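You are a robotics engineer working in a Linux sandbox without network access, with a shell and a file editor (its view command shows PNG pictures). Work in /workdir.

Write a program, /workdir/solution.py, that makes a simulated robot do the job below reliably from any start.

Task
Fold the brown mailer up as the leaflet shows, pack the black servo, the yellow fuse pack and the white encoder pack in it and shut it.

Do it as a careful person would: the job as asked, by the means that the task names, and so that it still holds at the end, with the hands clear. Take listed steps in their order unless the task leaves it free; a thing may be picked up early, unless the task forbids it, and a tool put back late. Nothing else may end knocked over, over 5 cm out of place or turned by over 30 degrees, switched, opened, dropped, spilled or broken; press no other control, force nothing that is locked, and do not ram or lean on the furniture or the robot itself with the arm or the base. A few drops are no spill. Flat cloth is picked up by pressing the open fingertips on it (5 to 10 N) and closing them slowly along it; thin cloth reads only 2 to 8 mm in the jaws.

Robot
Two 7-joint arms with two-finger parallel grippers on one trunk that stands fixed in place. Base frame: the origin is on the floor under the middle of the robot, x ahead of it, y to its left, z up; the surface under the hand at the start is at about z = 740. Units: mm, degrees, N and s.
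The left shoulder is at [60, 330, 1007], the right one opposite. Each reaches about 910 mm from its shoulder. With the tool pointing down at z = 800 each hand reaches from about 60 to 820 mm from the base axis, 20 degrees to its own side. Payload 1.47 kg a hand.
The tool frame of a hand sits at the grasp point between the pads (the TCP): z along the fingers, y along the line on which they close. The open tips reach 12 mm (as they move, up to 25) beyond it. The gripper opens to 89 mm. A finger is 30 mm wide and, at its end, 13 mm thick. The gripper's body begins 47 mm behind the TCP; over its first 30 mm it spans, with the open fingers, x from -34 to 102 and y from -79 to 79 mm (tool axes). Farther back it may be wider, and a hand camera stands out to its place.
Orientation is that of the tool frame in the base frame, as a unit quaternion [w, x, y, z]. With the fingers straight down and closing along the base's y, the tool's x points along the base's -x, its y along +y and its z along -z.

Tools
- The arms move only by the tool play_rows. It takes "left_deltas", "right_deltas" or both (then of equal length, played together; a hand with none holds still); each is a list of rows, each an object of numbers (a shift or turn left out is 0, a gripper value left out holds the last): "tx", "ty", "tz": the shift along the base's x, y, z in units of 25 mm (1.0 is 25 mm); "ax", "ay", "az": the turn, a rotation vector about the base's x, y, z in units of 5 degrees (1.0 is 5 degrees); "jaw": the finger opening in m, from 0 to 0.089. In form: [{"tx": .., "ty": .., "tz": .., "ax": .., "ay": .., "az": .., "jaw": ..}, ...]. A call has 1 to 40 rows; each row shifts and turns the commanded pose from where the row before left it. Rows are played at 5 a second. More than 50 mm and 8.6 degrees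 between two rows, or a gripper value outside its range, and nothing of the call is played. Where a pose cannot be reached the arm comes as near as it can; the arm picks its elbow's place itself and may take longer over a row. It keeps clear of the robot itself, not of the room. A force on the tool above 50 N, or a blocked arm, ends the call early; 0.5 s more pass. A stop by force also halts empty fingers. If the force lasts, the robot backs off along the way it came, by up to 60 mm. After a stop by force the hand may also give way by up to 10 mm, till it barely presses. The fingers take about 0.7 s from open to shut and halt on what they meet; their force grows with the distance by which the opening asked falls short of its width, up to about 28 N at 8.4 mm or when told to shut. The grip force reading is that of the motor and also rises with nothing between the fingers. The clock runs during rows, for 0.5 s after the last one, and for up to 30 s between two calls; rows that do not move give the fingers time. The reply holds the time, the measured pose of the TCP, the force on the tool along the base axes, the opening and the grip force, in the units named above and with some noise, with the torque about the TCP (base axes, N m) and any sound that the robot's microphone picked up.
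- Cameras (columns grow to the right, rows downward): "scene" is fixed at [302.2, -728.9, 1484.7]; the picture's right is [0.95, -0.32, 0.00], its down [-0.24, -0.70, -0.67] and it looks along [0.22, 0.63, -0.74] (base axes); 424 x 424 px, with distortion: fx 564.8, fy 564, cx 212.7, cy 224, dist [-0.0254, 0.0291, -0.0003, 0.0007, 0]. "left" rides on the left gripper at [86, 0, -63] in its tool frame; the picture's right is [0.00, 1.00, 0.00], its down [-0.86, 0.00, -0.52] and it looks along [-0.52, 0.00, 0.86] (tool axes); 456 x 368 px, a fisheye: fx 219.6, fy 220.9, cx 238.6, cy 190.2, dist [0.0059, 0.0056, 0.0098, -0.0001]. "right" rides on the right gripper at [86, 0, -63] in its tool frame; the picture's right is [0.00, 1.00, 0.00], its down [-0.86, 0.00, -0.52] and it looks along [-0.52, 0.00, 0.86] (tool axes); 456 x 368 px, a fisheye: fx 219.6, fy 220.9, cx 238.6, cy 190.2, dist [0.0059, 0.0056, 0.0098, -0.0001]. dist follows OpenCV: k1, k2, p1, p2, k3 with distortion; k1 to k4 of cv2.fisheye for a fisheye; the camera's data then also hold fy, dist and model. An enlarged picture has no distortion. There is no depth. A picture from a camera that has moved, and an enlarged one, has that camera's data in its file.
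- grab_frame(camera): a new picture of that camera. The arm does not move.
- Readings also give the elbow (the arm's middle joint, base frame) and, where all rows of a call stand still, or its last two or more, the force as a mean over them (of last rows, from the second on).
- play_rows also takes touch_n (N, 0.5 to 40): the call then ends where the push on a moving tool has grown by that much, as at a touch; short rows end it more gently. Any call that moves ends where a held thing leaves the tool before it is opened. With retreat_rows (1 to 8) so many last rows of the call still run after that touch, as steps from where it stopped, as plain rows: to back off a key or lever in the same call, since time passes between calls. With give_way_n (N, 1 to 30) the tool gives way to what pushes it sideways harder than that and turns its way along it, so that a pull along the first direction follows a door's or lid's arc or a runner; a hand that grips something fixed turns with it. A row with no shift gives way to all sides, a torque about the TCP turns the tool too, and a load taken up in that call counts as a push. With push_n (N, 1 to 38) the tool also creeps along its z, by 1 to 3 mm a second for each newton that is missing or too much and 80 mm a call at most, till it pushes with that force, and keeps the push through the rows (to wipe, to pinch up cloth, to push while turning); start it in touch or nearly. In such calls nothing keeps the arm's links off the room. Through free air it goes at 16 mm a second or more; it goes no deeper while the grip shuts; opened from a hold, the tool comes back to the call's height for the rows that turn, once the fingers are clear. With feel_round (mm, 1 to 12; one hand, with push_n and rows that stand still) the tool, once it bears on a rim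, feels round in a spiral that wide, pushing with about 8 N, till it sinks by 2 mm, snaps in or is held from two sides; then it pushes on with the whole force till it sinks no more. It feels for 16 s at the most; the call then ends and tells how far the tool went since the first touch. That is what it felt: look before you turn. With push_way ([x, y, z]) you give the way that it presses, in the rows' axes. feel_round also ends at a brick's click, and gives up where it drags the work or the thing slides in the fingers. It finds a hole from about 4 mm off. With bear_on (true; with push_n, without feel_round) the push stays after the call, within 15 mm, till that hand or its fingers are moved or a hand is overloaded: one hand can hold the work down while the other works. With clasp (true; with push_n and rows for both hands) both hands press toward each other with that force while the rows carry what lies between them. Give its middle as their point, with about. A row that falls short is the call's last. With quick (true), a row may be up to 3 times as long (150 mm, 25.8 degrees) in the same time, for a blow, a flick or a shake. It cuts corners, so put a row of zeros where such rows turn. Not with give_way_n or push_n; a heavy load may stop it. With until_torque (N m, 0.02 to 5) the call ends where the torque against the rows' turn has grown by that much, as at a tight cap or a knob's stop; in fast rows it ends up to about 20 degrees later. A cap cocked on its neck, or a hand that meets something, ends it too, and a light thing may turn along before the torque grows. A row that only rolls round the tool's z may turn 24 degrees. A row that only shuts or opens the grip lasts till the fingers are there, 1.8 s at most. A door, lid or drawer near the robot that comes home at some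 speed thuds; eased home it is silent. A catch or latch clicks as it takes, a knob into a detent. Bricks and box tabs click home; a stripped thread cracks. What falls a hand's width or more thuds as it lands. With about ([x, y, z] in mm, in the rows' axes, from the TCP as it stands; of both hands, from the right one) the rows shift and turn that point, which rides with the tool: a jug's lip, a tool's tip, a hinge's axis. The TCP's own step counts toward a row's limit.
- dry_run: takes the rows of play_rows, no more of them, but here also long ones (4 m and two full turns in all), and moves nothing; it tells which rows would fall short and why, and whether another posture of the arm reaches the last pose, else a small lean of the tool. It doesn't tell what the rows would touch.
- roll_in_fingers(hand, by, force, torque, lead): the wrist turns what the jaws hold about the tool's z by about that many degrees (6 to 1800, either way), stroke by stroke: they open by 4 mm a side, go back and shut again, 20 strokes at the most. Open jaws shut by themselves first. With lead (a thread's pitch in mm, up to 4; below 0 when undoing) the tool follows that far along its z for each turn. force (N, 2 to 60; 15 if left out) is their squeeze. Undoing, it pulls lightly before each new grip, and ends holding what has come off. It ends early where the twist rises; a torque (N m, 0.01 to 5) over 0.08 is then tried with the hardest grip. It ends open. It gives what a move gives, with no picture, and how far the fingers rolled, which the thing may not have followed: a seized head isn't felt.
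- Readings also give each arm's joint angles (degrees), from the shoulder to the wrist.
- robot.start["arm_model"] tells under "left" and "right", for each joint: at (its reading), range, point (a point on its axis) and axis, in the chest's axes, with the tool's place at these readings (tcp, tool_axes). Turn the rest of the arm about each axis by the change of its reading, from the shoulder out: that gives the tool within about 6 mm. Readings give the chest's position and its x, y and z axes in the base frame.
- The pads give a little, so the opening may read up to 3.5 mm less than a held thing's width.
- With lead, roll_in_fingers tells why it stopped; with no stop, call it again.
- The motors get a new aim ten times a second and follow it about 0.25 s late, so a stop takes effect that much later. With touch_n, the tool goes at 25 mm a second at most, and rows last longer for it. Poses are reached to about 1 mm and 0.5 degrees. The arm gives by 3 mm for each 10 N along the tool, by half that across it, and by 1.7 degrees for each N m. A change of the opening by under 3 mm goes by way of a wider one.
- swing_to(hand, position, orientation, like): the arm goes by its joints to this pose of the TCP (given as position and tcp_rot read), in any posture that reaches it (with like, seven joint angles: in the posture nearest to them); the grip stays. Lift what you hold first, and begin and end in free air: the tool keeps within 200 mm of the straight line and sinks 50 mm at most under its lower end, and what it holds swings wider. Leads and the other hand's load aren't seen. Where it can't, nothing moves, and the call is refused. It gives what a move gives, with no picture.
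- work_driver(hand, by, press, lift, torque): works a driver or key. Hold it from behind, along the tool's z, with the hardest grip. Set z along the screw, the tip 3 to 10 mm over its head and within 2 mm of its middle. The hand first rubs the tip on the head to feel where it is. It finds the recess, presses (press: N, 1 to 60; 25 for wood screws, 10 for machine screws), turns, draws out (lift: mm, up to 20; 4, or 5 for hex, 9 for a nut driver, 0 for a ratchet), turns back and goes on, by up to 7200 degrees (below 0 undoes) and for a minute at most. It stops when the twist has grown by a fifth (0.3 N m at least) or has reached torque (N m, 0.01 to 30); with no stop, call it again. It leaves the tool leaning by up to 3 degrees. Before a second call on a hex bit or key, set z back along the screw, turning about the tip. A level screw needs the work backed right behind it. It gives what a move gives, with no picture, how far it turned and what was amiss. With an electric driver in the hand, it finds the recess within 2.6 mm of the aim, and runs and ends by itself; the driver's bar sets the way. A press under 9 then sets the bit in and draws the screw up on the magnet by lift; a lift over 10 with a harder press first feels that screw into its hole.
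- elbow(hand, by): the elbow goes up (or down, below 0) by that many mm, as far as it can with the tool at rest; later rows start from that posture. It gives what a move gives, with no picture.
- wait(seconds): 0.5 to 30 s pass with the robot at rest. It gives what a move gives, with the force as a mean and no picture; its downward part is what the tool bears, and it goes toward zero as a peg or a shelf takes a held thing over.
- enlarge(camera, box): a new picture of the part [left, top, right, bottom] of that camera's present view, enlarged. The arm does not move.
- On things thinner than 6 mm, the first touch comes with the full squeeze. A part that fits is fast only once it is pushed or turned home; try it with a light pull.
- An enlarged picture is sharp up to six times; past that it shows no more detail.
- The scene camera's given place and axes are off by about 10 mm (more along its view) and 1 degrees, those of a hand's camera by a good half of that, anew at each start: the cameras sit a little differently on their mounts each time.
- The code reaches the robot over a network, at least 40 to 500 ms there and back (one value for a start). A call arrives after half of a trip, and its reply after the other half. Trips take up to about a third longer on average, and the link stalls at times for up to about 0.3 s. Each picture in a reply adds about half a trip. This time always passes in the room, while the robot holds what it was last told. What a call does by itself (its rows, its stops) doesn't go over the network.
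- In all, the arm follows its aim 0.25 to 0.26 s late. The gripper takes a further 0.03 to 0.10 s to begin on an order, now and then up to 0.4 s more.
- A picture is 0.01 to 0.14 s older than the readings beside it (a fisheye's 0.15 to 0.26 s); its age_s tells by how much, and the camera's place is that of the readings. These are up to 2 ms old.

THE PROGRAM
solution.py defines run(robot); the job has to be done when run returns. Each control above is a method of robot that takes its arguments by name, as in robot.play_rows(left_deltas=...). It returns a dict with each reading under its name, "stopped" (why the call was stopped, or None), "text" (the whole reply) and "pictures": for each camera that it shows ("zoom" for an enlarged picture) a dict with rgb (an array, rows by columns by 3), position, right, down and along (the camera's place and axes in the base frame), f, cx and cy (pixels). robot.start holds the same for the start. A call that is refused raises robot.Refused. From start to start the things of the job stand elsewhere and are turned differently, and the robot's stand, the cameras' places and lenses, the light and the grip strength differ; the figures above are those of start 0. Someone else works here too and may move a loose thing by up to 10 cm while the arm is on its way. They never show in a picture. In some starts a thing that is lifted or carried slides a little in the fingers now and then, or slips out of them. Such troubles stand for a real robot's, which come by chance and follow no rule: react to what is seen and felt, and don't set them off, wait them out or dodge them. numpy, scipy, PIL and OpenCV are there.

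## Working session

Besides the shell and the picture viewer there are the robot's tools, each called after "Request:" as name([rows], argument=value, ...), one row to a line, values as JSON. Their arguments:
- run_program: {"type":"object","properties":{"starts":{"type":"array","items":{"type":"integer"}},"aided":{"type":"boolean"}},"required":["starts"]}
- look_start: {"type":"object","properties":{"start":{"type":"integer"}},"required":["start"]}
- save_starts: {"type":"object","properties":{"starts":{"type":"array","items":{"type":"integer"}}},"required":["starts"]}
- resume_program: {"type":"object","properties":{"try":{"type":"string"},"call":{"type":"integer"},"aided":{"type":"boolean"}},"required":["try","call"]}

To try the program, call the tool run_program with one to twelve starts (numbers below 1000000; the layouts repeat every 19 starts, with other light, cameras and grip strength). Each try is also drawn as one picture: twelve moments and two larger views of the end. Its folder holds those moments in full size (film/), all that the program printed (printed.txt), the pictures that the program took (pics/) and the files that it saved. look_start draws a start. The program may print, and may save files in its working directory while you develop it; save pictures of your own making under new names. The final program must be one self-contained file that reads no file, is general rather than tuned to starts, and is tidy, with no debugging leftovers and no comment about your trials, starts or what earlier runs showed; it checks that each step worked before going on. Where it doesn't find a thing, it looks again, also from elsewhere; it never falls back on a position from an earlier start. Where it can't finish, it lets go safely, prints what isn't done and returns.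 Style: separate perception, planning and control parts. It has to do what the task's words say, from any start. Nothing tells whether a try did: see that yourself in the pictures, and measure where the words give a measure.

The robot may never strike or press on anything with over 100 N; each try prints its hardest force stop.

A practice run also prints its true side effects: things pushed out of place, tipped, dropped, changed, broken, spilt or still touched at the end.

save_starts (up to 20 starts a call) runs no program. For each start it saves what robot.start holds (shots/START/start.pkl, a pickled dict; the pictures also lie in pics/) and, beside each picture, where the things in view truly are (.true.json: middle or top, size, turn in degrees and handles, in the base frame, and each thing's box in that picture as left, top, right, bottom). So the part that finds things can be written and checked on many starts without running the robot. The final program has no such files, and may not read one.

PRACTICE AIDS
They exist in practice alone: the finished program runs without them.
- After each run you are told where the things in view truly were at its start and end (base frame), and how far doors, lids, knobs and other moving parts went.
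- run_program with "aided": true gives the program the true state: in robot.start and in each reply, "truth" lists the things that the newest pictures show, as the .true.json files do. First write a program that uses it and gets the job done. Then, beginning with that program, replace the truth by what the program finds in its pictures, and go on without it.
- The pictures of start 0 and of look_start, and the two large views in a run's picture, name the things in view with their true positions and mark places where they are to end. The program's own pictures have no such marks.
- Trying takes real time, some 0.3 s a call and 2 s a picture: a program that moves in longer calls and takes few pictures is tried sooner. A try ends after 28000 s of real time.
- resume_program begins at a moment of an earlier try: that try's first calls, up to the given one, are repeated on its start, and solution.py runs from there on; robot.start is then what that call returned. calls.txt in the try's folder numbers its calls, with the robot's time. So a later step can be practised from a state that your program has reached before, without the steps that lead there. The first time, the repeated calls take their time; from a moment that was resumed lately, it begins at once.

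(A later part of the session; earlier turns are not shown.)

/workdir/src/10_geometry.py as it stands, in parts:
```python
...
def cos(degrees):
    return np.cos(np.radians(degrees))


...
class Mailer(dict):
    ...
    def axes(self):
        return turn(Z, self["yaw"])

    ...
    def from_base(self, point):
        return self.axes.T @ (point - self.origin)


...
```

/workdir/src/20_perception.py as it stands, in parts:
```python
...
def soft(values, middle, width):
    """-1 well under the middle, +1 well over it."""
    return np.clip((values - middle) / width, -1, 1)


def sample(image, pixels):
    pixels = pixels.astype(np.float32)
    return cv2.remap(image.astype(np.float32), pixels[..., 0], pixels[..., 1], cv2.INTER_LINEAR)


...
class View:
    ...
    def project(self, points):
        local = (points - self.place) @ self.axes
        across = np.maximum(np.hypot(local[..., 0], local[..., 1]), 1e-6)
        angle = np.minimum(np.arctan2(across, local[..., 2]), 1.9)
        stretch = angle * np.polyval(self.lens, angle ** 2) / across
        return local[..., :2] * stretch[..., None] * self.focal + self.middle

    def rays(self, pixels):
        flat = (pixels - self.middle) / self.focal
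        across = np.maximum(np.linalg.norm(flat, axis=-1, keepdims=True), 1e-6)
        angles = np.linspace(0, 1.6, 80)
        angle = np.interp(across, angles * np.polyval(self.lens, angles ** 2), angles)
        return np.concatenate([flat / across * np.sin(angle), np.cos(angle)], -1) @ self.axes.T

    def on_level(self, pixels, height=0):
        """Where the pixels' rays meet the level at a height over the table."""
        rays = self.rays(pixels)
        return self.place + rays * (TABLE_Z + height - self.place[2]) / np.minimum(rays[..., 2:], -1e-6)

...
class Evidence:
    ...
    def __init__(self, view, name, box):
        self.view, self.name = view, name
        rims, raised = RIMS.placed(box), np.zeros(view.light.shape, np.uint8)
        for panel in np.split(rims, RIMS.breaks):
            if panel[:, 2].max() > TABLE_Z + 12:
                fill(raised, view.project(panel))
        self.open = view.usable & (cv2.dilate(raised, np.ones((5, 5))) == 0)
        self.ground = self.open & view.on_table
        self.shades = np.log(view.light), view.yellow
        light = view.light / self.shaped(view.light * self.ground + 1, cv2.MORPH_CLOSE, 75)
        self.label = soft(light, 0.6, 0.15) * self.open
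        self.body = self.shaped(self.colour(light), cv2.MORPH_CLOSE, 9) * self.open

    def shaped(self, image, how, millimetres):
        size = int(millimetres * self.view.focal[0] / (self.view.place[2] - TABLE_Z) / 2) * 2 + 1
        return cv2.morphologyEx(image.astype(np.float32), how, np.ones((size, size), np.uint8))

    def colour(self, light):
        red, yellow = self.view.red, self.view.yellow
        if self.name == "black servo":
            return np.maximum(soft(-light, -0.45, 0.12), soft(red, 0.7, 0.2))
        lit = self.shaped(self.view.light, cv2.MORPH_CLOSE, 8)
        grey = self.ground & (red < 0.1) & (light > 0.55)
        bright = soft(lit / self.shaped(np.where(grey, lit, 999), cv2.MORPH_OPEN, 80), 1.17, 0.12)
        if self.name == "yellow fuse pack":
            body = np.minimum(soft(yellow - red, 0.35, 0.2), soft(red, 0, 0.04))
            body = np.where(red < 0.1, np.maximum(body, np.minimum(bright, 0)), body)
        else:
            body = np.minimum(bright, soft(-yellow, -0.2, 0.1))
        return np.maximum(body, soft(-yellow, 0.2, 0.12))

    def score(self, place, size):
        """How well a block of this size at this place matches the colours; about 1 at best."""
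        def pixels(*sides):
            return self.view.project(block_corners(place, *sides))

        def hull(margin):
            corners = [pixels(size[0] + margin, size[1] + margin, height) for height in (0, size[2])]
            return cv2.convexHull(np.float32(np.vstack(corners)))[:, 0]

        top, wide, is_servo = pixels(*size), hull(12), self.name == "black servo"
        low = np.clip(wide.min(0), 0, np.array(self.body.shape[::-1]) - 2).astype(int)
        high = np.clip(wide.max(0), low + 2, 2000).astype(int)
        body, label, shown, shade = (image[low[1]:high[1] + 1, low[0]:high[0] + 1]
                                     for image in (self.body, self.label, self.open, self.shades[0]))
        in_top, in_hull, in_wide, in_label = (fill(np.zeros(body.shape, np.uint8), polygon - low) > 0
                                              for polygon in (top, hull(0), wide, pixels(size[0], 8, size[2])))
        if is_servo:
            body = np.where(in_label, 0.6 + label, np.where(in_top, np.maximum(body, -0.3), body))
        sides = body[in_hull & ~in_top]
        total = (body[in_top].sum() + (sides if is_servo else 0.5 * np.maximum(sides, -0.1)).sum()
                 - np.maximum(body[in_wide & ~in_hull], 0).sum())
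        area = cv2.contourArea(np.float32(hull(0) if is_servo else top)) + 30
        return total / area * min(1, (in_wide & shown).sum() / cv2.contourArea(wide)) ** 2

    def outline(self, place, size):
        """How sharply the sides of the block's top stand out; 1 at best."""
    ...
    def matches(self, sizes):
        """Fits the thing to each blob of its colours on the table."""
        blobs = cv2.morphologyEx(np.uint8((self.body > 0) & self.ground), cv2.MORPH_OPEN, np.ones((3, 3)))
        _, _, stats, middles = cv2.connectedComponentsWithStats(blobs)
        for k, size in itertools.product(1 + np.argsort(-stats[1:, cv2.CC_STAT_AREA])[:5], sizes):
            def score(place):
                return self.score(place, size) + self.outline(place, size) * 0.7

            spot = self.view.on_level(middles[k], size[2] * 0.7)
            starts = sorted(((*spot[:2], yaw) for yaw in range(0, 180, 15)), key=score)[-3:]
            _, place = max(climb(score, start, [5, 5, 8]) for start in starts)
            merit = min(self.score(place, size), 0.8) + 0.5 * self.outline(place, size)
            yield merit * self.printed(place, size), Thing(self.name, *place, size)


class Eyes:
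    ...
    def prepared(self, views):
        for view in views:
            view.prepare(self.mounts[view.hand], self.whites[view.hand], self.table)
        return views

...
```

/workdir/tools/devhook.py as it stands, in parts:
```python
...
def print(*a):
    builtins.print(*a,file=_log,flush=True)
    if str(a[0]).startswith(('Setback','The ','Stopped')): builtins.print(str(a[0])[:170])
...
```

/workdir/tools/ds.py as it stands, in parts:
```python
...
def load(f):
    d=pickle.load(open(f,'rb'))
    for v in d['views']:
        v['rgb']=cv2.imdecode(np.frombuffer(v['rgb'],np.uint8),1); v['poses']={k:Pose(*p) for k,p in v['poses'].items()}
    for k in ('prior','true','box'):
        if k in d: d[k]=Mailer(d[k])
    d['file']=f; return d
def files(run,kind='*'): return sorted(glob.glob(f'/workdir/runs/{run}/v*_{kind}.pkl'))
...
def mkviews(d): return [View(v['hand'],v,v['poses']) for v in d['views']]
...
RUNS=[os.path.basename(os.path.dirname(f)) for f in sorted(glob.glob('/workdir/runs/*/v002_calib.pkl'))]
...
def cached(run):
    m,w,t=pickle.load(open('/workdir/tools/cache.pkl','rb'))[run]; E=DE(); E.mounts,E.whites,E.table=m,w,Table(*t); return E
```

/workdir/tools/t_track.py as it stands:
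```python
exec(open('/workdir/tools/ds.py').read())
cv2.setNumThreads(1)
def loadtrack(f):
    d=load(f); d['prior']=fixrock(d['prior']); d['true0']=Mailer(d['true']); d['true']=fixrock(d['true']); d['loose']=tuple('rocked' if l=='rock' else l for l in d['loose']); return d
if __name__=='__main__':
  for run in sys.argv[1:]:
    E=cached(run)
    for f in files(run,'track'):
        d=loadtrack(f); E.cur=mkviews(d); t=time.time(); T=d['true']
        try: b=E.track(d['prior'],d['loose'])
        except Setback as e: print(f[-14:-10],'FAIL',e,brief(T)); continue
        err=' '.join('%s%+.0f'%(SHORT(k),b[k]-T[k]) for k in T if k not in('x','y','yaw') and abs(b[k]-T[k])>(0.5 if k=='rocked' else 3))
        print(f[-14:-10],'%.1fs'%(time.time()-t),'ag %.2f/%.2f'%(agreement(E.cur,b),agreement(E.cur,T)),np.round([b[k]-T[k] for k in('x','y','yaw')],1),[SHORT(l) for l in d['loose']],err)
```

View /tmp/bad.png

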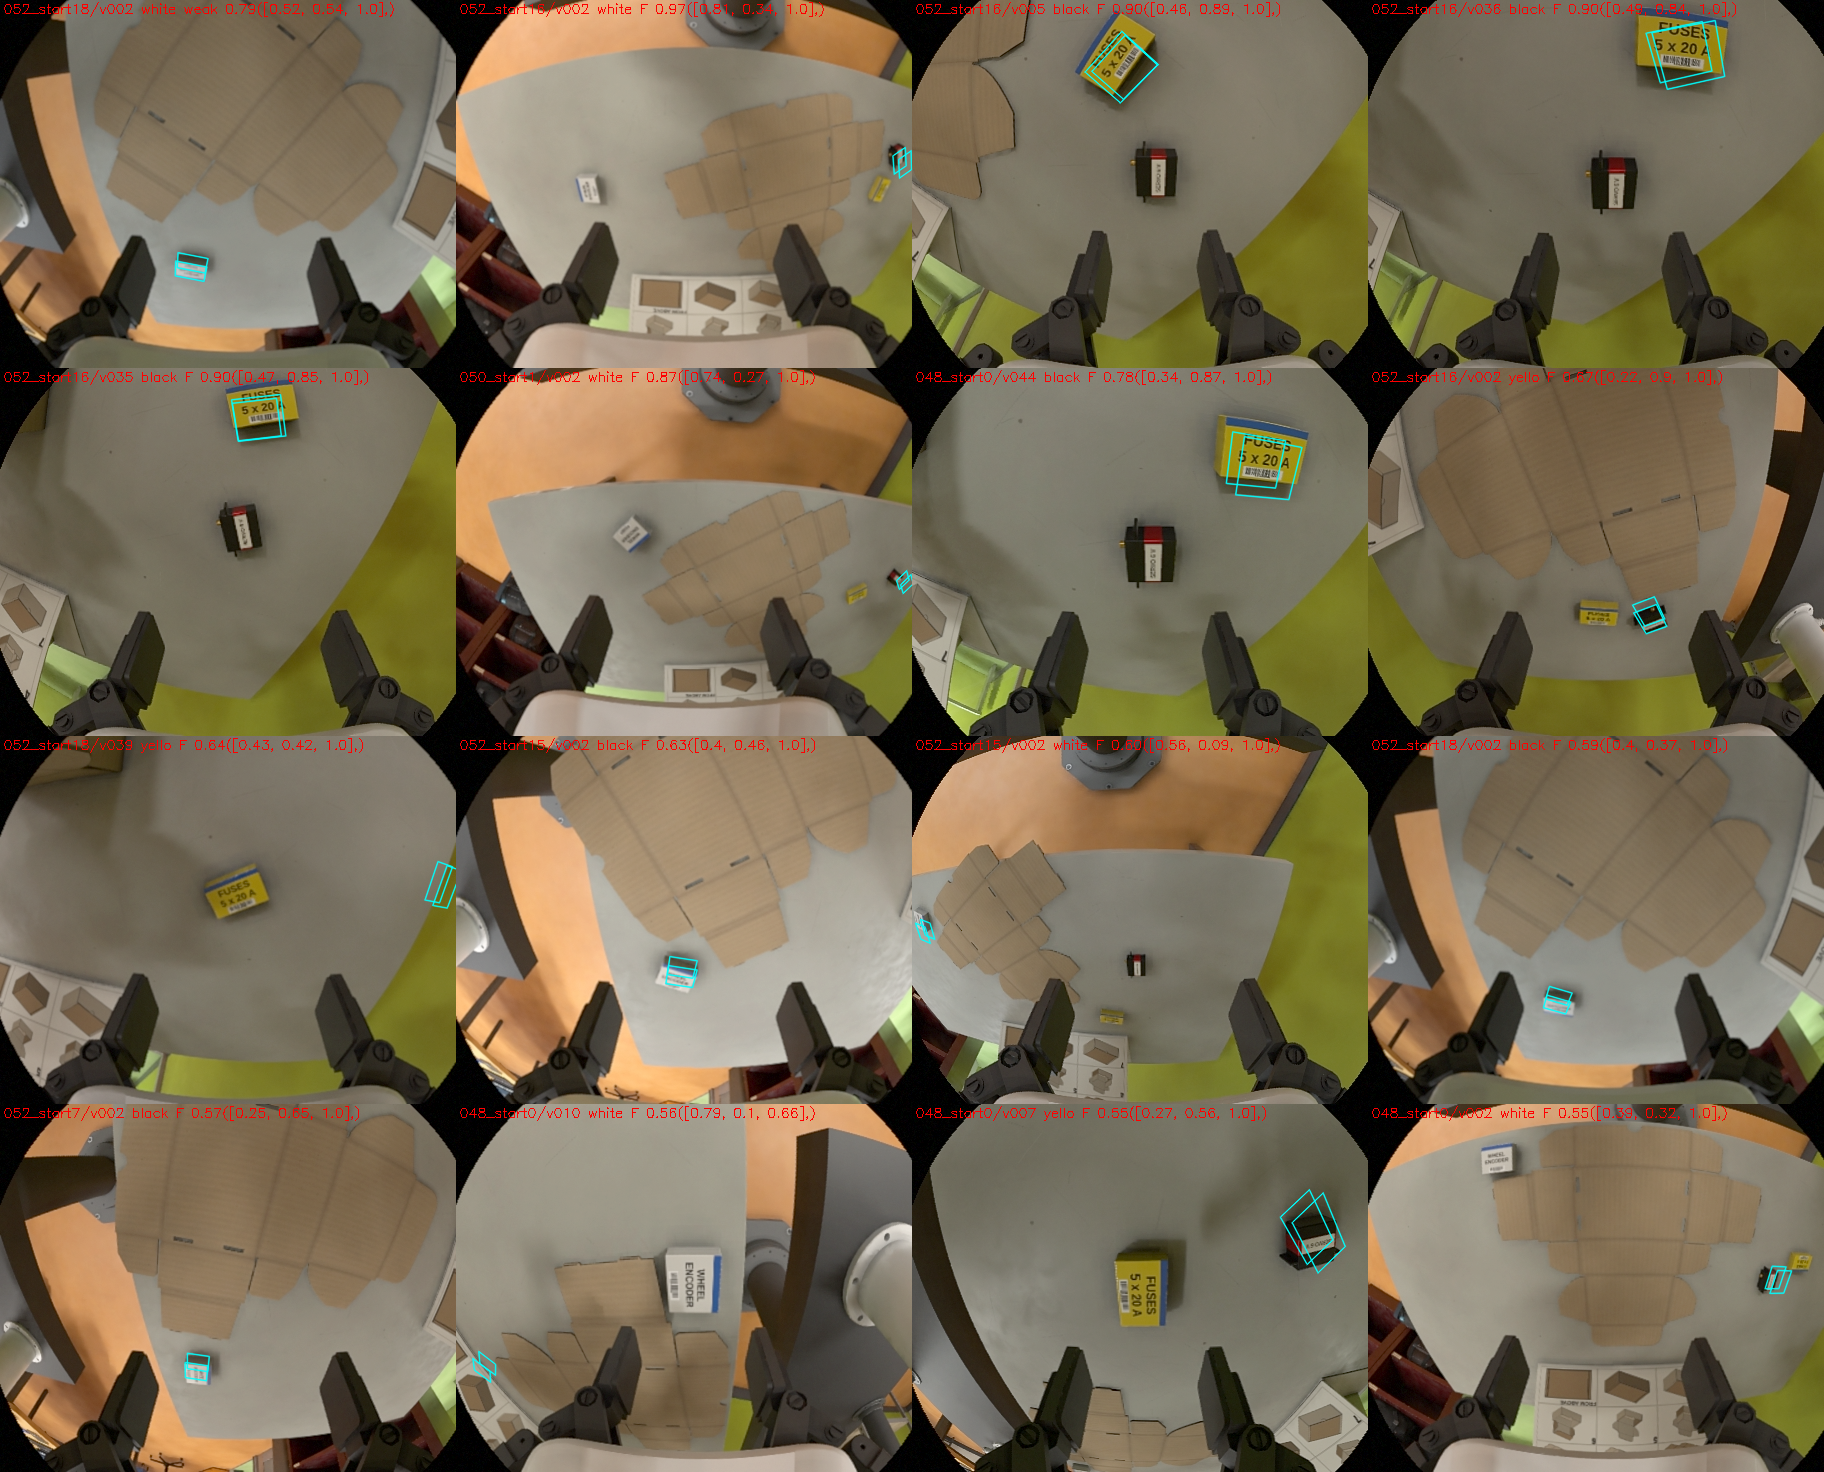

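```bash
cd /workdir; export OMP_NUM_THREADS=1 OPENBLAS_NUM_THREADS=1; python3 - <<'EOF'
s=open('src/20_perception.py').read()
def rep(a,b):
    global s
    assert s.count(a)==1,a
    s=s.replace(a,b)
rep("""        self.body = self.shaped(self.colour(light), cv2.MORPH_CLOSE, 9) * self.open
""","""        self.body = self.colour(light) * self.open
""")
rep("""        if self.name == "black servo":
            return np.maximum(soft(-light, -0.45, 0.12), soft(red, 0.7, 0.2))
        lit""","""        if self.name == "black servo":
            return np.maximum(soft(-light, -0.45, 0.12), soft(red, 0.7, 0.2))
        lit""")
rep("""        return np.maximum(body, soft(-yellow, 0.2, 0.12))
""","""        body = np.minimum(np.maximum(body, soft(-yellow, 0.2, 0.12)), soft(light, 0.15, 0.1))
        return self.shaped(body, cv2.MORPH_CLOSE, 9)
""")
rep("""        top, wide, is_servo = pixels(*size), hull(12), self.name == "black servo"
""","""        top, wide = pixels(*size), hull(12)
""")
rep("""        body, label, shown, shade = (image[low[1]:high[1] + 1, low[0]:high[0] + 1]
                                     for image in (self.body, self.label, self.open, self.shades[0]))
""","""        body, label, shown = (image[low[1]:high[1] + 1, low[0]:high[0] + 1]
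                              for image in (self.body, self.label, self.open))
""")
rep("""        if is_servo:
            body""","""        if self.name == "black servo":
            body""")
rep("""        sides = body[in_hull & ~in_top]
        total = (body[in_top].sum() + (sides if is_servo else 0.5 * np.maximum(sides, -0.1)).sum()
                 - np.maximum(body[in_wide & ~in_hull], 0).sum())
        area = cv2.contourArea(np.float32(hull(0) if is_servo else top)) + 30
""","""        sides = 0.2 if self.name == "white encoder pack" else 1
        total = (body[in_top].sum() + sides * np.maximum(body[in_hull & ~in_top], -0.5).sum()
                 - np.maximum(body[in_wide & ~in_hull], 0).sum())
        area = sides * cv2.contourArea(hull(0)) + (1 - sides) * cv2.contourArea(np.float32(top)) + 30
""")
rep("""        for k, size in itertools.product(1 + np.argsort(-stats[1:, cv2.CC_STAT_AREA])[:5], sizes):
            def score(place):
                return self.score(place, size) + self.outline(place, size) * 0.7

            spot = self.view.on_level(middles[k], size[2] * 0.7)
""","""        view, spots = self.view, self.view.on_level(middles, 14)
        areas = stats[:, cv2.CC_STAT_AREA] * np.square((spots - view.place) / view.focal[0]).sum(1)
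        areas[(view.rays(middles) @ view.axes[:, 2] < cos(48)) | (areas > 12000)] = 0
        for k, size in itertools.product([k for k in np.argsort(-areas)[:4] if areas[k] > 250], sizes):
            def score(place):
                return self.score(place, size) + self.outline(place, size) * 0.7

            spot = spots[k]
""")
open('src/20_perception.py','w').write(s)
EOF
time python3 tools/t_things.py
```

```text
('close', 'black servo') 49 score min/med 1.20 1.25 false max 0.82 err med [1.3 2.8 1. ] max [4.4 5.3 4. ]
('close', 'white encoder pack') 23 score min/med 1.19 1.22 false max 0.36 err med [1.3 0.6 1. ] max [2.5 2.4 2. ]
('close', 'yellow fuse pack') 40 score min/med 0.83 1.28 false max 0.19 err med [0.8 0.9 1. ] max [3.7 2.4 4. ]
('survey', 'black servo') 11 score min/med 0.94 1.20 false max 0.63 err med [1.6 1.9 4. ] max [ 3.8  4.4 74. ]
('survey', 'white encoder pack') 11 score min/med 0.71 0.91 false max 0.37 err med [1.1 0.9 1. ] max [4.  1.6 3. ]
('survey', 'yellow fuse pack') 11 score min/med 1.04 1.16 false max 0.36 err med [1.1 0.6 1. ] max [4.4 3.4 3. ]
real	1m44.880s
user	3m20.340s
sys	0m1.587s
```

View /tmp/bad.png

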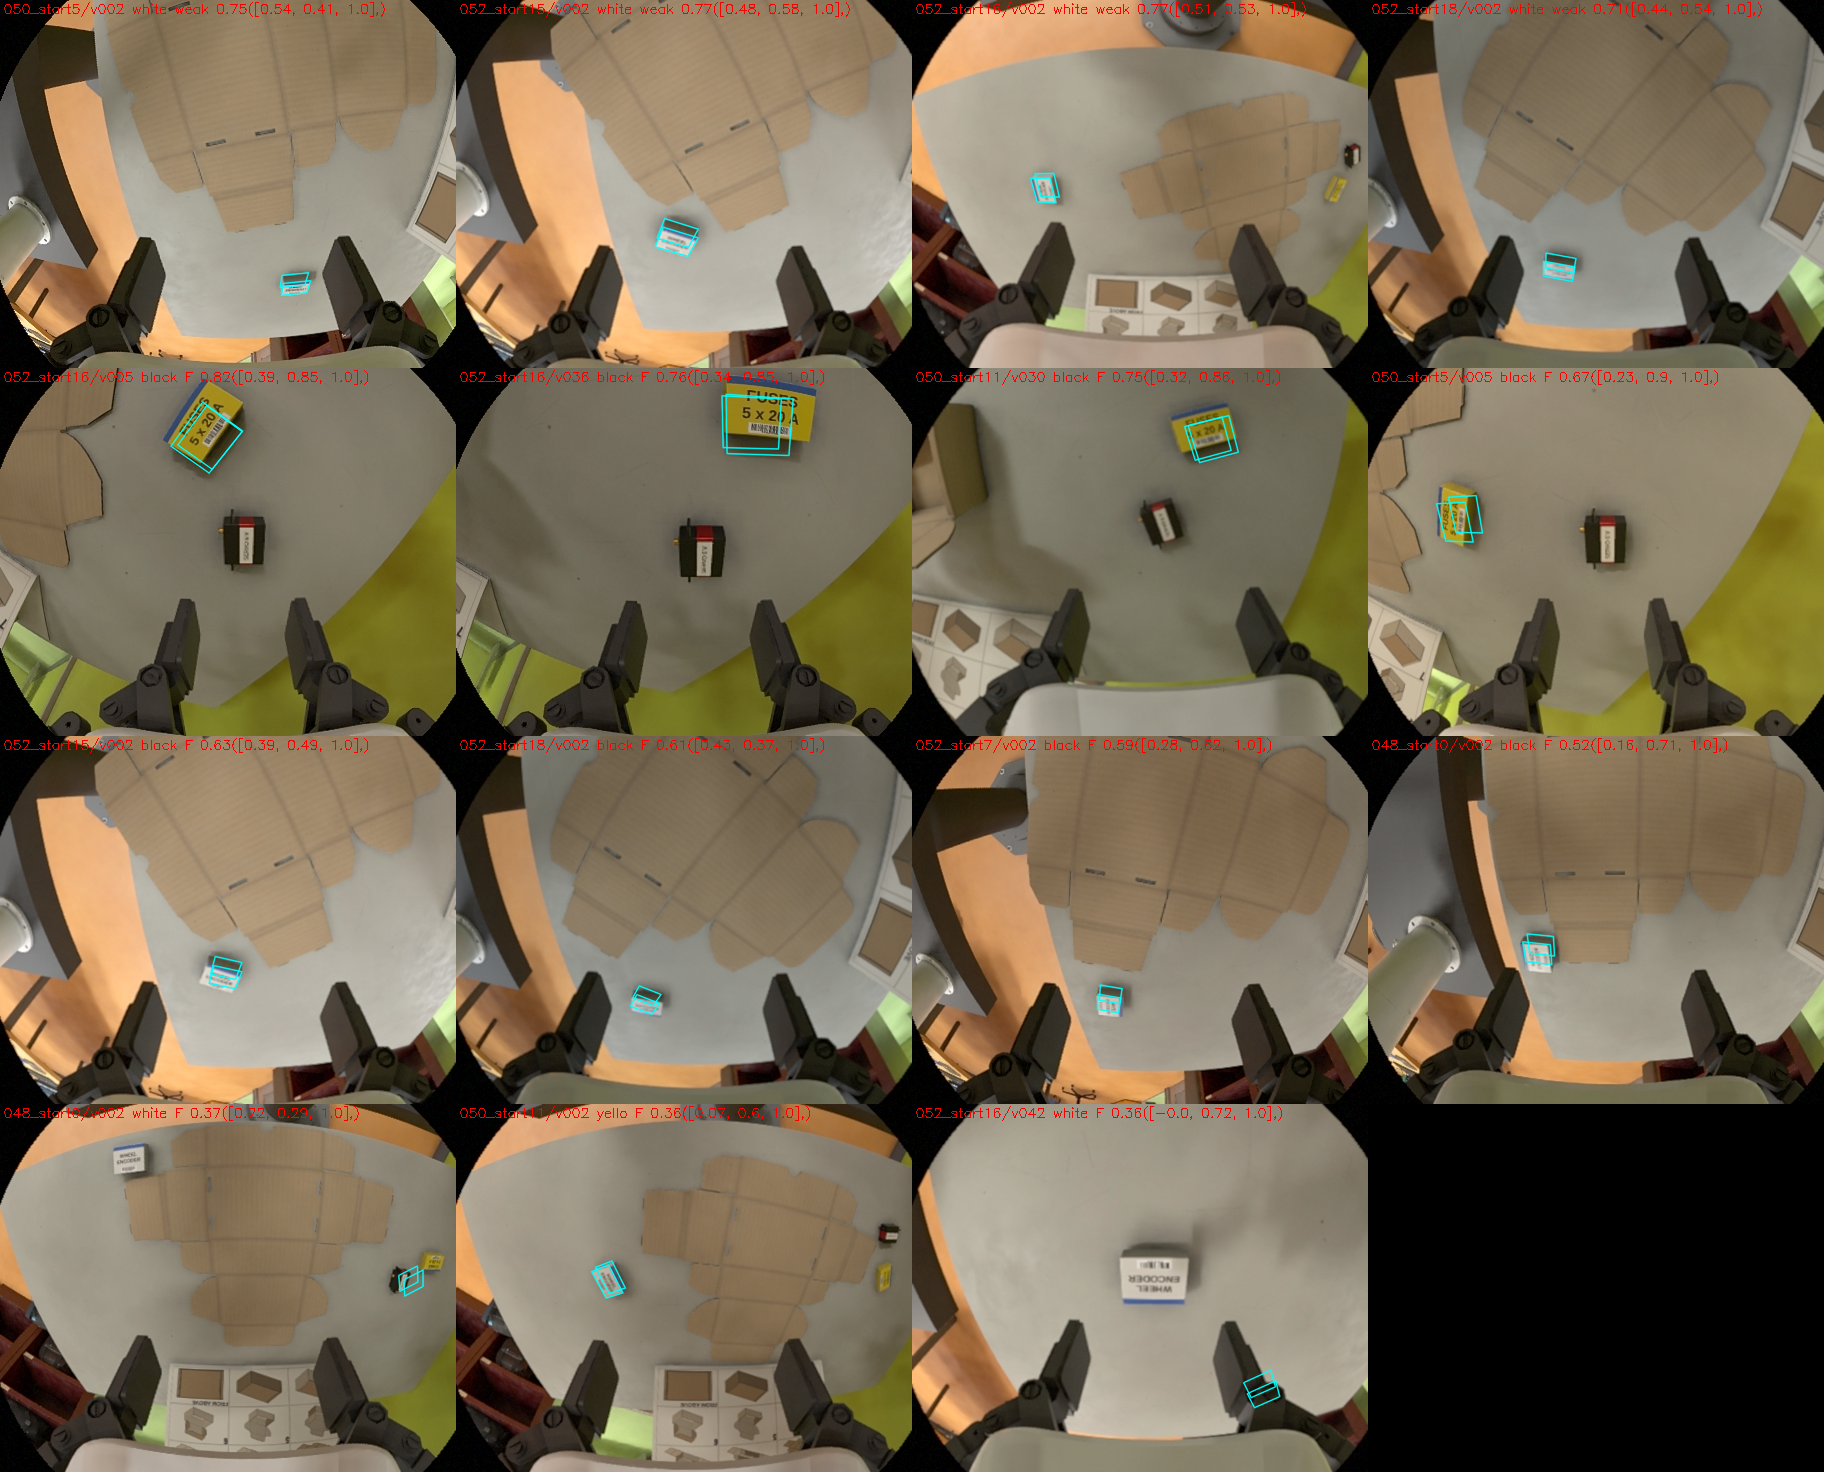

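```bash
cd /workdir; export OMP_NUM_THREADS=1 OPENBLAS_NUM_THREADS=1; cat > /tmp/t6.py <<'EOF'
__name__='x'
exec(open('/workdir/tools/t_track.py').read())
def areas(v,box):
    u,w=np.meshgrid(np.arange(-50,51,2.),np.arange(-76,77,2.))
    pts=np.dstack([u,w,0*u+21])@box.axes.T+box.origin; p=v.project(pts)
    eye=box.from_base(v.place); k=(65-21)/(eye[2]-21); vis=(np.abs(u+(eye[0]-u)*k)<54)&(np.abs(w+(eye[1]-w)*k)<80)&(sample(v.usable,p)>0.9)
    r,y,l=(sample(i,p) for i in (v.red,v.yellow,v.light)); l=l/np.percentile(v.light[v.usable&v.on_table],60)
    A=lambda m:int((m&vis).sum()*4)
    return [A(vis),'red',A(r>0.7),'dark',A(l<0.13),A(l<0.2),'yel',A((y-r>0.6)&(l>0.35)),A(y-r>0.8),'white',A((r<0.1)&(y<0.2)&(l>0.55)),A((r<0.13)&(y<0.25)&(l>0.4))]
for run in ['048_start0','050_start5','050_start11']+[r for r in RUNS if r[:3]=='052']:
    E=cached(run); F=files(run); ks=[k for k in range(1,len(F)) if 'track' in F[k] and 'thing' in F[k-1]][-3:]
    k0=max(k for k in range(ks[0]) if 'track' in F[k])
    for n,k in enumerate([k0]+ks):
        d=loadtrack(F[k]); V=E.prepared(mkviews(d)); v=min(V,key=lambda v:np.linalg.norm(v.poses[v.hand].p-d['true'].origin-[-70,0,190]))
        print(run,n,*areas(v,d['true']))
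EOF
python3 /tmp/t6.py | sort -k2,2 -s
```

```text
048_start0 0 10944 red 0 dark 0 0 yel 0 0 white 0 0
050_start5 0 10792 red 0 dark 0 0 yel 0 0 white 0 0
050_start11 0 10944 red 0 dark 0 0 yel 0 0 white 0 0
052_start15 0 10944 red 0 dark 0 84 yel 0 0 white 0 0
052_start16 0 11388 red 0 dark 0 0 yel 0 0 white 0 0
052_start18 0 11096 red 0 dark 0 0 yel 0 0 white 0 0
052_start2 0 10944 red 0 dark 0 0 yel 0 0 white 0 0
052_start3 0 10944 red 0 dark 0 0 yel 0 0 white 0 0
052_start7 0 10656 red 0 dark 0 0 yel 0 0 white 0 0
052_start8 0 10508 red 0 dark 0 0 yel 0 0 white 0 0
048_start0 1 10792 red 180 dark 1224 2536 yel 0 0 white 416 444
050_start5 1 10508 red 116 dark 436 1920 yel 0 4 white 452 520
050_start11 1 11388 red 224 dark 704 1728 yel 0 0 white 464 528
052_start15 1 11096 red 224 dark 1092 1940 yel 0 0 white 288 708
052_start16 1 10944 red 188 dark 1668 2564 yel 0 0 white 148 288
052_start18 1 10944 red 160 dark 1340 2016 yel 0 0 white 60 260
052_start2 1 10944 red 224 dark 1292 1816 yel 0 0 white 264 356
052_start3 1 11232 red 212 dark 1216 2224 yel 0 0 white 112 332
052_start7 1 10944 red 180 dark 1084 1592 yel 0 0 white 472 532
052_start8 1 10792 red 228 dark 1516 2048 yel 0 0 white 136 320
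048_start0 2 10508 red 156 dark 1188 2568 yel 1992 1628 white 832 1032
050_start5 2 10508 red 120 dark 524 2016 yel 2092 1860 white 664 1140
050_start11 2 11388 red 212 dark 836 1936 yel 1772 1612 white 1032 1168
052_start15 2 10944 red 196 dark 1084 1788 yel 2204 1856 white 496 1200
052_start16 2 10944 red 220 dark 1576 2348 yel 2116 1892 white 336 816
052_start18 2 10944 red 172 dark 1352 2128 yel 2172 1896 white 168 820
052_start2 2 10944 red 200 dark 1264 1856 yel 2136 1968 white 472 852
052_start3 2 10944 red 204 dark 1168 2208 yel 2044 1772 white 144 564
052_start7 2 10944 red 152 dark 1096 1616 yel 2000 1644 white 908 1124
052_start8 2 10944 red 256 dark 1564 2112 yel 2152 1816 white 408 832
048_start0 3 11096 red 240 dark 1168 1640 yel 1664 1412 white 1912 2748
050_start5 3 10944 red 168 dark 1056 1504 yel 1768 1544 white 1728 2116
050_start11 3 10944 red 152 dark 892 1344 yel 1636 1424 white 2376 2740
052_start15 3 10944 red 176 dark 1028 1720 yel 1716 1576 white 1648 2216
052_start16 3 11388 red 208 dark 1136 1848 yel 1584 1424 white 1724 2860
052_start18 3 11388 red 172 dark 1016 1720 yel 1588 1384 white 1804 2616
052_start2 3 11232 red 232 dark 960 1484 yel 1812 1580 white 1968 2636
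052_start3 3 11232 red 216 dark 1256 1992 yel 1736 1516 white 1964 2668
052_start7 3 10944 red 160 dark 984 1444 yel 1720 1500 white 1888 2556
052_start8 3 10508 red 184 dark 788 1108 yel 1628 1396 white 1444 2596
```

```bash
cd /workdir; cat > /tmp/t7.py <<'EOF'
import glob,pickle,numpy as np
for run in sorted(glob.glob('/workdir/runs/05[02]*')+glob.glob('/workdir/runs/048*')):
    last={}; out=[]
    for f in sorted(glob.glob(run+'/v*.pkl')):
        d=pickle.load(open(f,'rb'))
        for n,t in d['T'].items():
            if n in('black servo','yellow fuse pack','white encoder pack','brown mailer'):
                p=np.array(t['centre'][:2])
                if n in last and np.hypot(*(p-last[n][0]))>12 and not (d.get('name')==n and last[n][2]==n) and not (n!='brown mailer' and lastname==n and d['kind']=='track'):
                    if n=='brown mailer' and 'prior' in d and np.hypot(p[0]-d['prior']['x'],p[1]-d['prior']['y'])<25: pass
                    else: out.append(f"{n[:6]} {last[n][1]}->{f[-14:-4]} {(p-last[n][0]).tolist()}")
                last[n]=(p,f[-14:-4],d.get('name'))
        lastname=d.get('name')
    print(run[-11:],out)
EOF
python3 /tmp/t7.py; ls runs/052_start2 | head -8; grep -il "moved\|someone" runs/*/printed.txt runs/*/calls.txt 2>/dev/null | head
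```

```text
/048_start0 ['brown  v012_track->v013_track [-12.0, 28.0]', 'brown  v022_track->v023_track [21.0, 45.0]', 'brown  v024_track->v025_track [20.0, 9.0]']
/050_start1 ['brown  v003_track->v004_track [-52.0, 66.0]']
050_start11 []
050_start15 []
050_start16 ['brown  v021_track->v022_track [7.0, 37.0]', 'brown  v024_track->v025_track [7.0, 34.0]']
050_start18 ['brown  v012_track->v013_track [-71.0, 104.0]']
/050_start2 []
/050_start3 []
/050_start5 ['brown  v009_track->v010_track [-36.0, 52.0]', 'yellow v024_track->v025_track [58.0, 51.0]']
/050_start7 []
/050_start8 []
052_start15 []
052_start16 ['brown  v013_track->v014_track [27.0, 20.0]']
052_start18 ['brown  v009_track->v010_track [-74.0, 137.0]']
/052_start2 ['brown  v006_track->v007_track [22.0, 15.0]']
/052_start3 ['brown  v006_track->v007_track [-60.0, -15.0]', 'brown  v017_track->v018_track [24.0, 17.0]']
/052_start7 []
/052_start8 []
calls.txt
film.png
log.txt
printed.txt
solution.py
v001_blank.pkl
v002_calib.pkl
v003_track.pkl
runs/049_start13/printed.txt
```

```bash
cd /workdir; grep -n "v0\?\(8\|9\|10\|11\) " runs/052_start18/log.txt; echo; grep -n "v\(22\|23\|24\|25\|26\) \|##\|yellow" runs/050_start5/log.txt | head -40; echo; grep -n "v\(8\|9\|10\|11\) " runs/050_start5/log.txt; grep -i "moved\|someone" runs/049_start13/printed.txt | cut -c1-300; grep -n "v\(3\|4\|5\) " runs/050_start1/log.txt;  grep -n "start" runs/050_start1/log.txt
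```

```text
20:  v9 t82 (527.0,-148.9,-37.0) 
21:  v10 t103 (452.9,-11.8,-12.6) 
22:  v11 t119 (443.4,-17.5,-5.6) 

1:## find the mailer and the things t0
3:## make room for the blank t8
9:    yellow fuse pack [581.0, 128.0, 748.0] 176.0 0 
10:    yellow fuse pack [581.0, 128.0, 748.0] 176.0 0 
11:    held yellow fuse pack 36.2 lean 0 head -4
12:    held yellow fuse pack 36.2 lean 0 head 110
13:    yellow fuse pack [641.0, 198.0, 748.0] -70.0 0 
14:## crease the back wall t49
25:## raise the front wall t144
29:## raise the back wall t179
34:## fold the right ears in t229
37:  v22 t279 (468.5,-17.7,-0.0) fw=85 Rfe=92 Lfe=-10 bw=69 Rbe=90 lid=1 Lbe=-1
38:## fold the left ears in t279
39:  v23 t287 (468.6,-17.6,-0.2) fw=85 Rfe=95 Lfe=-10 bw=69 Rbe=90 lid=1 Lbe=-1
40:  v24 t292 (469.4,-17.5,-0.2) fw=88 Rfe=95 Lfe=-10 bw=60 Rbe=90 lid=1 Lbe=-1
41:  v25 t330 (469.0,-18.0,-0.0) fw=86 Rfe=95 Lfe=92 bw=56 Rbe=89 lid=1 Lbe=92
42:## roll the left side in t330
43:  v26 t338 (469.0,-18.1,0.0) fw=86 Rfe=95 Lfe=92 bw=56 Rbe=89 Lbe=93
48:## roll the right side in t382
53:## pack the black servo t428
60:## pack the yellow fuse pack t452
61:    yellow fuse pack [699.0, 249.0, 748.0] -68.0 0 
62:    yellow fuse pack [699.0, 249.0, 748.0] -68.0 0 
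63:    yellow fuse pack [699.0, 249.0, 748.0] -68.0 0 
64:    held yellow fuse pack 56.0 lean 15 head 22
65:    held yellow fuse pack 56.0 lean 15 head -1
67:   packed yellow fuse pack [22. 25. 11.] -89.0 0
68:## pack the white encoder pack t476
75:## fold the left lid wing in t503
79:## fold the right lid wing in t529
83:## bend the tuck flap t550
87:## shut the lid t578

15:  v9 t55 (486.0,-106.5,12.6) 
18:  v10 t69 (449.7,-55.4,6.2) 
20:  v11 t80 (424.6,-13.5,0.3) 
    return self.follow(hand, [self.aim[hand].moved(*shift).opened(None)], **options)
5:  v3 t15 (542.5,-57.8,30.1) 
7:  v4 t30 (489.6,7.7,17.5) 
9:  v5 t43 (471.6,42.6,10.8) 
2:start (542.6,-57.8,30.0) 
```

```bash
cd /workdir; grep -h "held" runs/05[02]*/log.txt runs/048*/log.txt | awk '{k=$2; w=""; for(i=1;i<=NF;i++) if($i=="lean") w=$(i-1); a[k]=a[k]" "w} END{for(k in a) print k, a[k]}'; grep -h "packed" runs/05[02]*/log.txt runs/048*/log.txt | sort | cut -c1-70; grep -h "Setback" runs/05[02]*/log.txt | cut -c1-200; cat tools/mock.py
```

```text
t309  
t286  
t124  
t381  
t210  
t151  
t557  
t76  
t142   
t85  
t296  
t269  
t211   
t68  
t180  
t117  
t365  
t78  
t87  
t383   
t135  
t153  
t96  
t655  
t231  
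t298  
t163  
t384  
t240  
t435  
t868  
t205  
t250  
t164   
t40  
t589  
t224  
t368  
white  52.1 52.1 51.7 51.7 51.9 51.9 52.0 52.0 52.0 52.0 51.8 51.8 52.2 52.2 52.1 52.1 51.8 51.8
yellow  36.2 36.2 56.4 56.4 36.4 36.4 36.4 36.4 36.2 36.2 56.0 56.0 56.1 56.1 55.9 55.9 36.0 36.0 56.0 56.0 36.1 36.1 56.0 56.0 56.4 56.4 56.0 56.0 56.2 56.2 56.1 56.1
t251  
t174  
t455  
t157  
t320  
t175  
t252  
t207  
t193    
t261  
t51  
t158  
t217   
t226  
t176  
t321  
t262  
t100  
t280  
t208  
t185  
t602  
t281  
t168   
t322  
t272  
t218   
t62  
t26  
t219  
t187  
t111  
t63  
t178  
t120  
t351  
t283   
t256  
t64  
t274  
t238  
t197  
t229  
t370  
t307  
t334  
t92  
t266  
t83  
black  40.4 40.4 40.6 40.6 40.3 40.3 0.2 40.4 40.4 40.3 40.3 40.4 40.4 40.6 40.6 40.2 40.2 40.5 40.5 40.5 40.5 40.3 40.3 40.3 40.3 40.4 40.4 40.6 40.6 40.5 40.5 40.4 40.4 40.3 40.3 40.2 40.2 40.3 40.3 40.1 40.1 40.4 40.4
t131   
t74  
t66  
t199  
t75  
t353  
t308   
t294  
t150   
t141  
   packed black servo [  0. -37.  13.] 179.0 0
   packed black servo [  0. -39.  13.] 179.0 0
   packed black servo [  1. -33.  13.] 180.0 0
   packed black servo [  1. -38.  13.] -179.0 0
   packed black servo [  2. -38.  13.] 180.0 0
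   packed black servo [  2. -39.  13.] 179.0 0
   packed black servo [  4. -35.  13.] 0.0 0
   packed black servo [  4. -35.  13.] 1.0 0
   packed black servo [  4. -37.  13.] -1.0 0
   packed white encoder pack [-18.  28.  12.] 90.0 0
   packed white encoder pack [-19.  27.  12.] -90.0 0
   packed white encoder pack [-19.  29.  12.] 90.0 0
   packed white encoder pack [-20.  28.  12.] -89.0 0
   packed white encoder pack [-20.  28.  12.] -90.0 0
   packed white encoder pack [-20.  29.  12.] 89.0 0
   packed white encoder pack [-21.  28.  12.] 90.0 0
   packed white encoder pack [-21.  28.  12.] 92.0 0
   packed white encoder pack [-22.  26.  12.] 91.0 0
   packed yellow fuse pack [22. 25. 11.] -89.0 0
   packed yellow fuse pack [22. 30. 11.] -91.0 0
   packed yellow fuse pack [25. 28. 11.] -90.0 0
   packed yellow fuse pack [25. 29. 11.] 91.0 0
   packed yellow fuse pack [25. 30. 11.] 90.0 0
   packed yellow fuse pack [25. 32. 11.] -90.0 0
   packed yellow fuse pack [27. 28. 11.] -90.0 0
   packed yellow fuse pack [27. 28. 11.] 89.0 0
   packed yellow fuse pack [27. 29. 11.] 90.0 0
The mailer is folded, packed and shut.
The mailer is folded, packed and shut.
The mailer is folded, packed and shut.
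The mailer is folded, packed and shut.
The mailer is folded, packed and shut.
The mailer is folded, packed and shut.
The mailer is folded, packed and shut.
The mailer is folded, packed and shut.
The mailer is folded, packed and shut.
Setback while trying to crease the back wall: the blank doesn't follow the hand
Setback while trying to crease the back wall: the blank doesn't follow the hand
Setback while trying to crease the back wall: the blank doesn't follow the hand
Setback while trying to make room for the blank: the left hand fell short
Setback while trying to make room for the blank: the right hand fell short
Setback while trying to make room for the blank: the right hand fell short
Setback while trying to fold the right ears in: the right hand fell short
Setback while trying to fold the right ears in: the right hand fell short
Setback while trying to fold the right ears in: the right hand fell short
Setback while trying to make room for the blank: the black servo isn't in the fingers
Setback while trying to crease the back wall: the blank doesn't follow the hand
Setback while trying to crease the back wall: the blank doesn't follow the hand
Setback while trying to crease the back wall: stopped in row 2 (left hand): the force on the tool passed its limit at 50 N (the readings are from after the stop); the commanded pose is now the measure
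Setback while trying to find the mailer and the things: the right hand fell short
Setback while trying to find the mailer and the things: the right hand fell short
Setback while trying to find the mailer and the things: the right hand fell short
Setback while trying to crease the back wall: the blank doesn't follow the hand
Setback while trying to crease the back wall: the blank doesn't follow the hand
Setback while trying to crease the back wall: the blank doesn't follow the hand
Setback while trying to crease the back wall: the right hand fell short
Setback while trying to crease the back wall: the blank doesn't follow the hand
Setback while trying to crease the back wall: the blank doesn't follow the hand
Setback while trying to crease the back wall: the blank doesn't follow the hand
Setback while trying to find the mailer and the things: the right hand fell short
Setback while trying to find the mailer and the things: the right hand fell short
Setback while trying to find the mailer and the things: the right hand fell short
Setback while trying to crease the back wall: the blank doesn't follow the hands
"""offline run with a perfect robot: transit clearance and IK margins"""
import sys,pickle,numpy as np,glob
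src=''.join(open(f).read() for f in sorted(glob.glob('/workdir/src/*.py')))
exec(src)
G={}; exec(open('/workdir/tools/chk.py').read(),G)
def hpts(P):
    lo,hi=hand_blocks(P.jaw); o=[]
    for a,b in zip(lo,hi):
        g=np.stack(np.meshgrid(*[np.linspace(p,q,int((q-p)/25)+2) for p,q in zip(a,b)]),-1).reshape(-1,3); o.append(g)
    return np.vstack(o)@P.R.T+P.p
def dist(pts,P):
    lo,hi=hand_blocks(P.jaw); l=((pts-P.p)@P.R)[:,None]; return np.linalg.norm(np.maximum(0,np.maximum(lo-l,l-hi)),axis=2).min()
import os; TW=int(os.environ.get('TW',0))
class Mock:
    class Refused(Exception): pass
    def __init__(s,ik):
        s.P={h:Pose(np.array([440,180*SIDE[h],1010.]),hand_axes(h),89) for h in HANDS}; s.t=0; s.start=s.reply(); s.free=False; s.rep={}; s.ik=ik; s.n=0; s.calls=0
    def reply(s,stopped=None,text=''):
        r=dict(stopped=stopped,text='heard: click',clock=s.t)
        for h,P in s.P.items():
            q=Rotation.from_matrix(P.R).as_quat(); r.update({h+'_position':P.p,h+'_tcp_rot':[q[3],*q[:3]],h+'_gripper_width':P.jaw,h+'_contact_force':[0,0,0],h+'_joint angles':[0,0,TW*(h in getattr(s,'tw',())),0,0,0,0]})
        return r
    def rec(s,k,v):
        fr=sys._getframe(); 
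        while fr and not (fr.f_code.co_name in STEPF): fr=fr.f_back
        key=(s.step,k); 
        if key not in s.rep or v<s.rep[key][0]: s.rep[key]=(v,src.split('\n')[fr.f_lineno-1].strip()[:70] if fr else '')
    def play_rows(s,**kw):
        rows={h:kw[h+'_deltas'] for h in HANDS if h+'_deltas' in kw}; n=len(next(iter(rows.values()))); assert n<=40 and all(len(r)==n for r in rows.values()); s.calls+=1
        s.tw=set(getattr(s,'tw',()))|set(rows)
        for i in range(n):
            for h in rows:
                r=rows[h][i]; d=np.array([r.get(k,0) for k in('tx','ty','tz')])*25; a=np.array([r.get(k,0) for k in('ax','ay','az')])*5
                assert np.linalg.norm(d)<=50 and np.linalg.norm(a)<=8.6,(d,a)
                if 'touch_n' in kw and kw['touch_n']!=6 and i>=n//2 and n<8 or kw.get('touch_n')==14 and i==5: return s.reply('stopped in row %d (x): as much as was asked'%(i+1))
                P=s.P[h]; j=r.get('jaw',P.jaw/1000)*1000
                if j==0 and s.held and h in s.job.pinching: j=s.held
                s.P[h]=P=Pose(P.p+d,turn(a)@P.R,j)
                if not (np.any(d) or np.any(a)): continue
                pts=hpts(P); s.rec('hands',dist(pts,s.P[OTHER[h]])-30)
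                m=pts[:,0]<160
                if m.any(): s.rec(h[0]+' beam',np.hypot(np.maximum(0,pts[:,0]-160),np.maximum(0,pts[:,2]-740)).min()-20)
                if s.free and s.job.box is not None: s.rec(h[0]+' box',clearance([P],s.job.box)-20)
                s.n+=1
                if s.ik and s.n%s.ik==0:
                    q,e=G['natural'](h,P.p,P.R); s.rec(h[0]+' reach',1-e); s.rec(h[0]+' q6',min(q[5]+85,170-q[5])); s.rec(h[0]+' q7',172-abs(q[6])); s.rec(h[0]+' q4',min(q[3]-25,160-q[3]))
            s.t+=0.2
        s.t+=0.7; return s.reply()
    def swing_to(s,hand,position,orientation,like):
        w,x,y,z=orientation; s.P[hand]=Pose(np.array(position),Rotation.from_quat([x,y,z,w]).as_matrix(),s.P[hand].jaw); s.t+=3; s.tw=set(getattr(s,'tw',()))-{hand}; return s.reply()
    def wait(s,seconds): s.t+=seconds; return s.reply()
    def dry_run(s,**kw): return dict(text='every row is in reach')
STEPF={'survey','park','pack','drag_to_edge','stand_by_at_edge','crease_back','raise_front','raise_back','fold_ears','roll_side','fold_wing','bend_tuck','shut'}
def simulate(box,edge,things,ik=0,y=None):
    rb=Mock(ik); rb.held=0; looks=[0]
    class E:
        def __init__(s,*a): pass
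        def views(s,h): looks[0]+=len(h); return list(h)
        def find_blank(s,v): return box
        def calibrate(s,v,b): return b
        def find_table(s,v,b):
            return type('T',(),dict(edge_at=lambda s,y:edge,edge_yaw=0.,far=edge+485,bare=lambda s,p,r:edge+r<p[0]<edge+420 and abs(p[1])<400))()
        def find_thing(s,n,v,b,*a): return things[n]
        def track(s,b,l): looks[0]+=2; return b
        def is_packed(s,*a): return True
    globals()['Eyes']=E; job=rb.job=Job(rb)
    tr=job.arms.travel
    def travel(*a,**k): rb.free=True; tr(*a,**k); rb.free=False
    job.arms.travel=travel; ins=job.insist
    def insist(what,*a): rb.step=what; ins(what,*a)
    job.insist=insist
    job.check_held=lambda *a:None
    sd=job.set_down
    def set_down(hand,name,grasp,way,pose):
        sd(hand,name,grasp,way,pose); print('   put',name,pose.p.round()) if not way else 0; things[name]=things[name]._replace(x=pose.p[0],y=pose.p[1])
    job.set_down=set_down
    if y is not None:
        cp=choose_places
        def cp2(*a):
            P=cp(*a); P.at_back['y']=P.at_work['y']=y; return P
        globals()['choose_places']=cp2
    job.carry_out()
    if y is not None: globals()['choose_places']=cp
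    print('edge',edge,'at',[(round(p['x']),p['y']) for p in job.places[:3]],'t %.0f calls %d pics %d'%(rb.t,rb.calls,looks[0]))
    for (st,k),(v,l) in rb.rep.items():
        if v<0: print('  %-28s %-8s %5.0f  %s'%(st,k,v,l))
def layout(i):
    import json; T={}
    for c in ('scene','left','right'):
        for t in json.load(open(f'/workdir/shots/{i}/pics/000_{c}.true.json'))['things']: T[t['name']]=t
    m=T['brown mailer']; E={0:228,11:228,2:278,3:278,10:278,13:278,14:278,16:278,5:330,18:330,7:428}
    return Mailer(x=m['centre'][0],y=m['centre'][1],yaw=m['yaw']+90),E.get(i,378),{n:Thing(n,*T[n]['centre'][:2],T[n]['yaw'],SIZES[n]) for n in SIZES}
if __name__=='__main__':
    for i in sys.argv[2:]:
        i,*y=i.split(':'); print('== layout',i); simulate(*layout(int(i)),ik=int(sys.argv[1]),y=float(y[0]) if y else None)grep: runs/048*/log.txt: No such file or directory
grep: runs/048*/log.txt: No such file or directory
```

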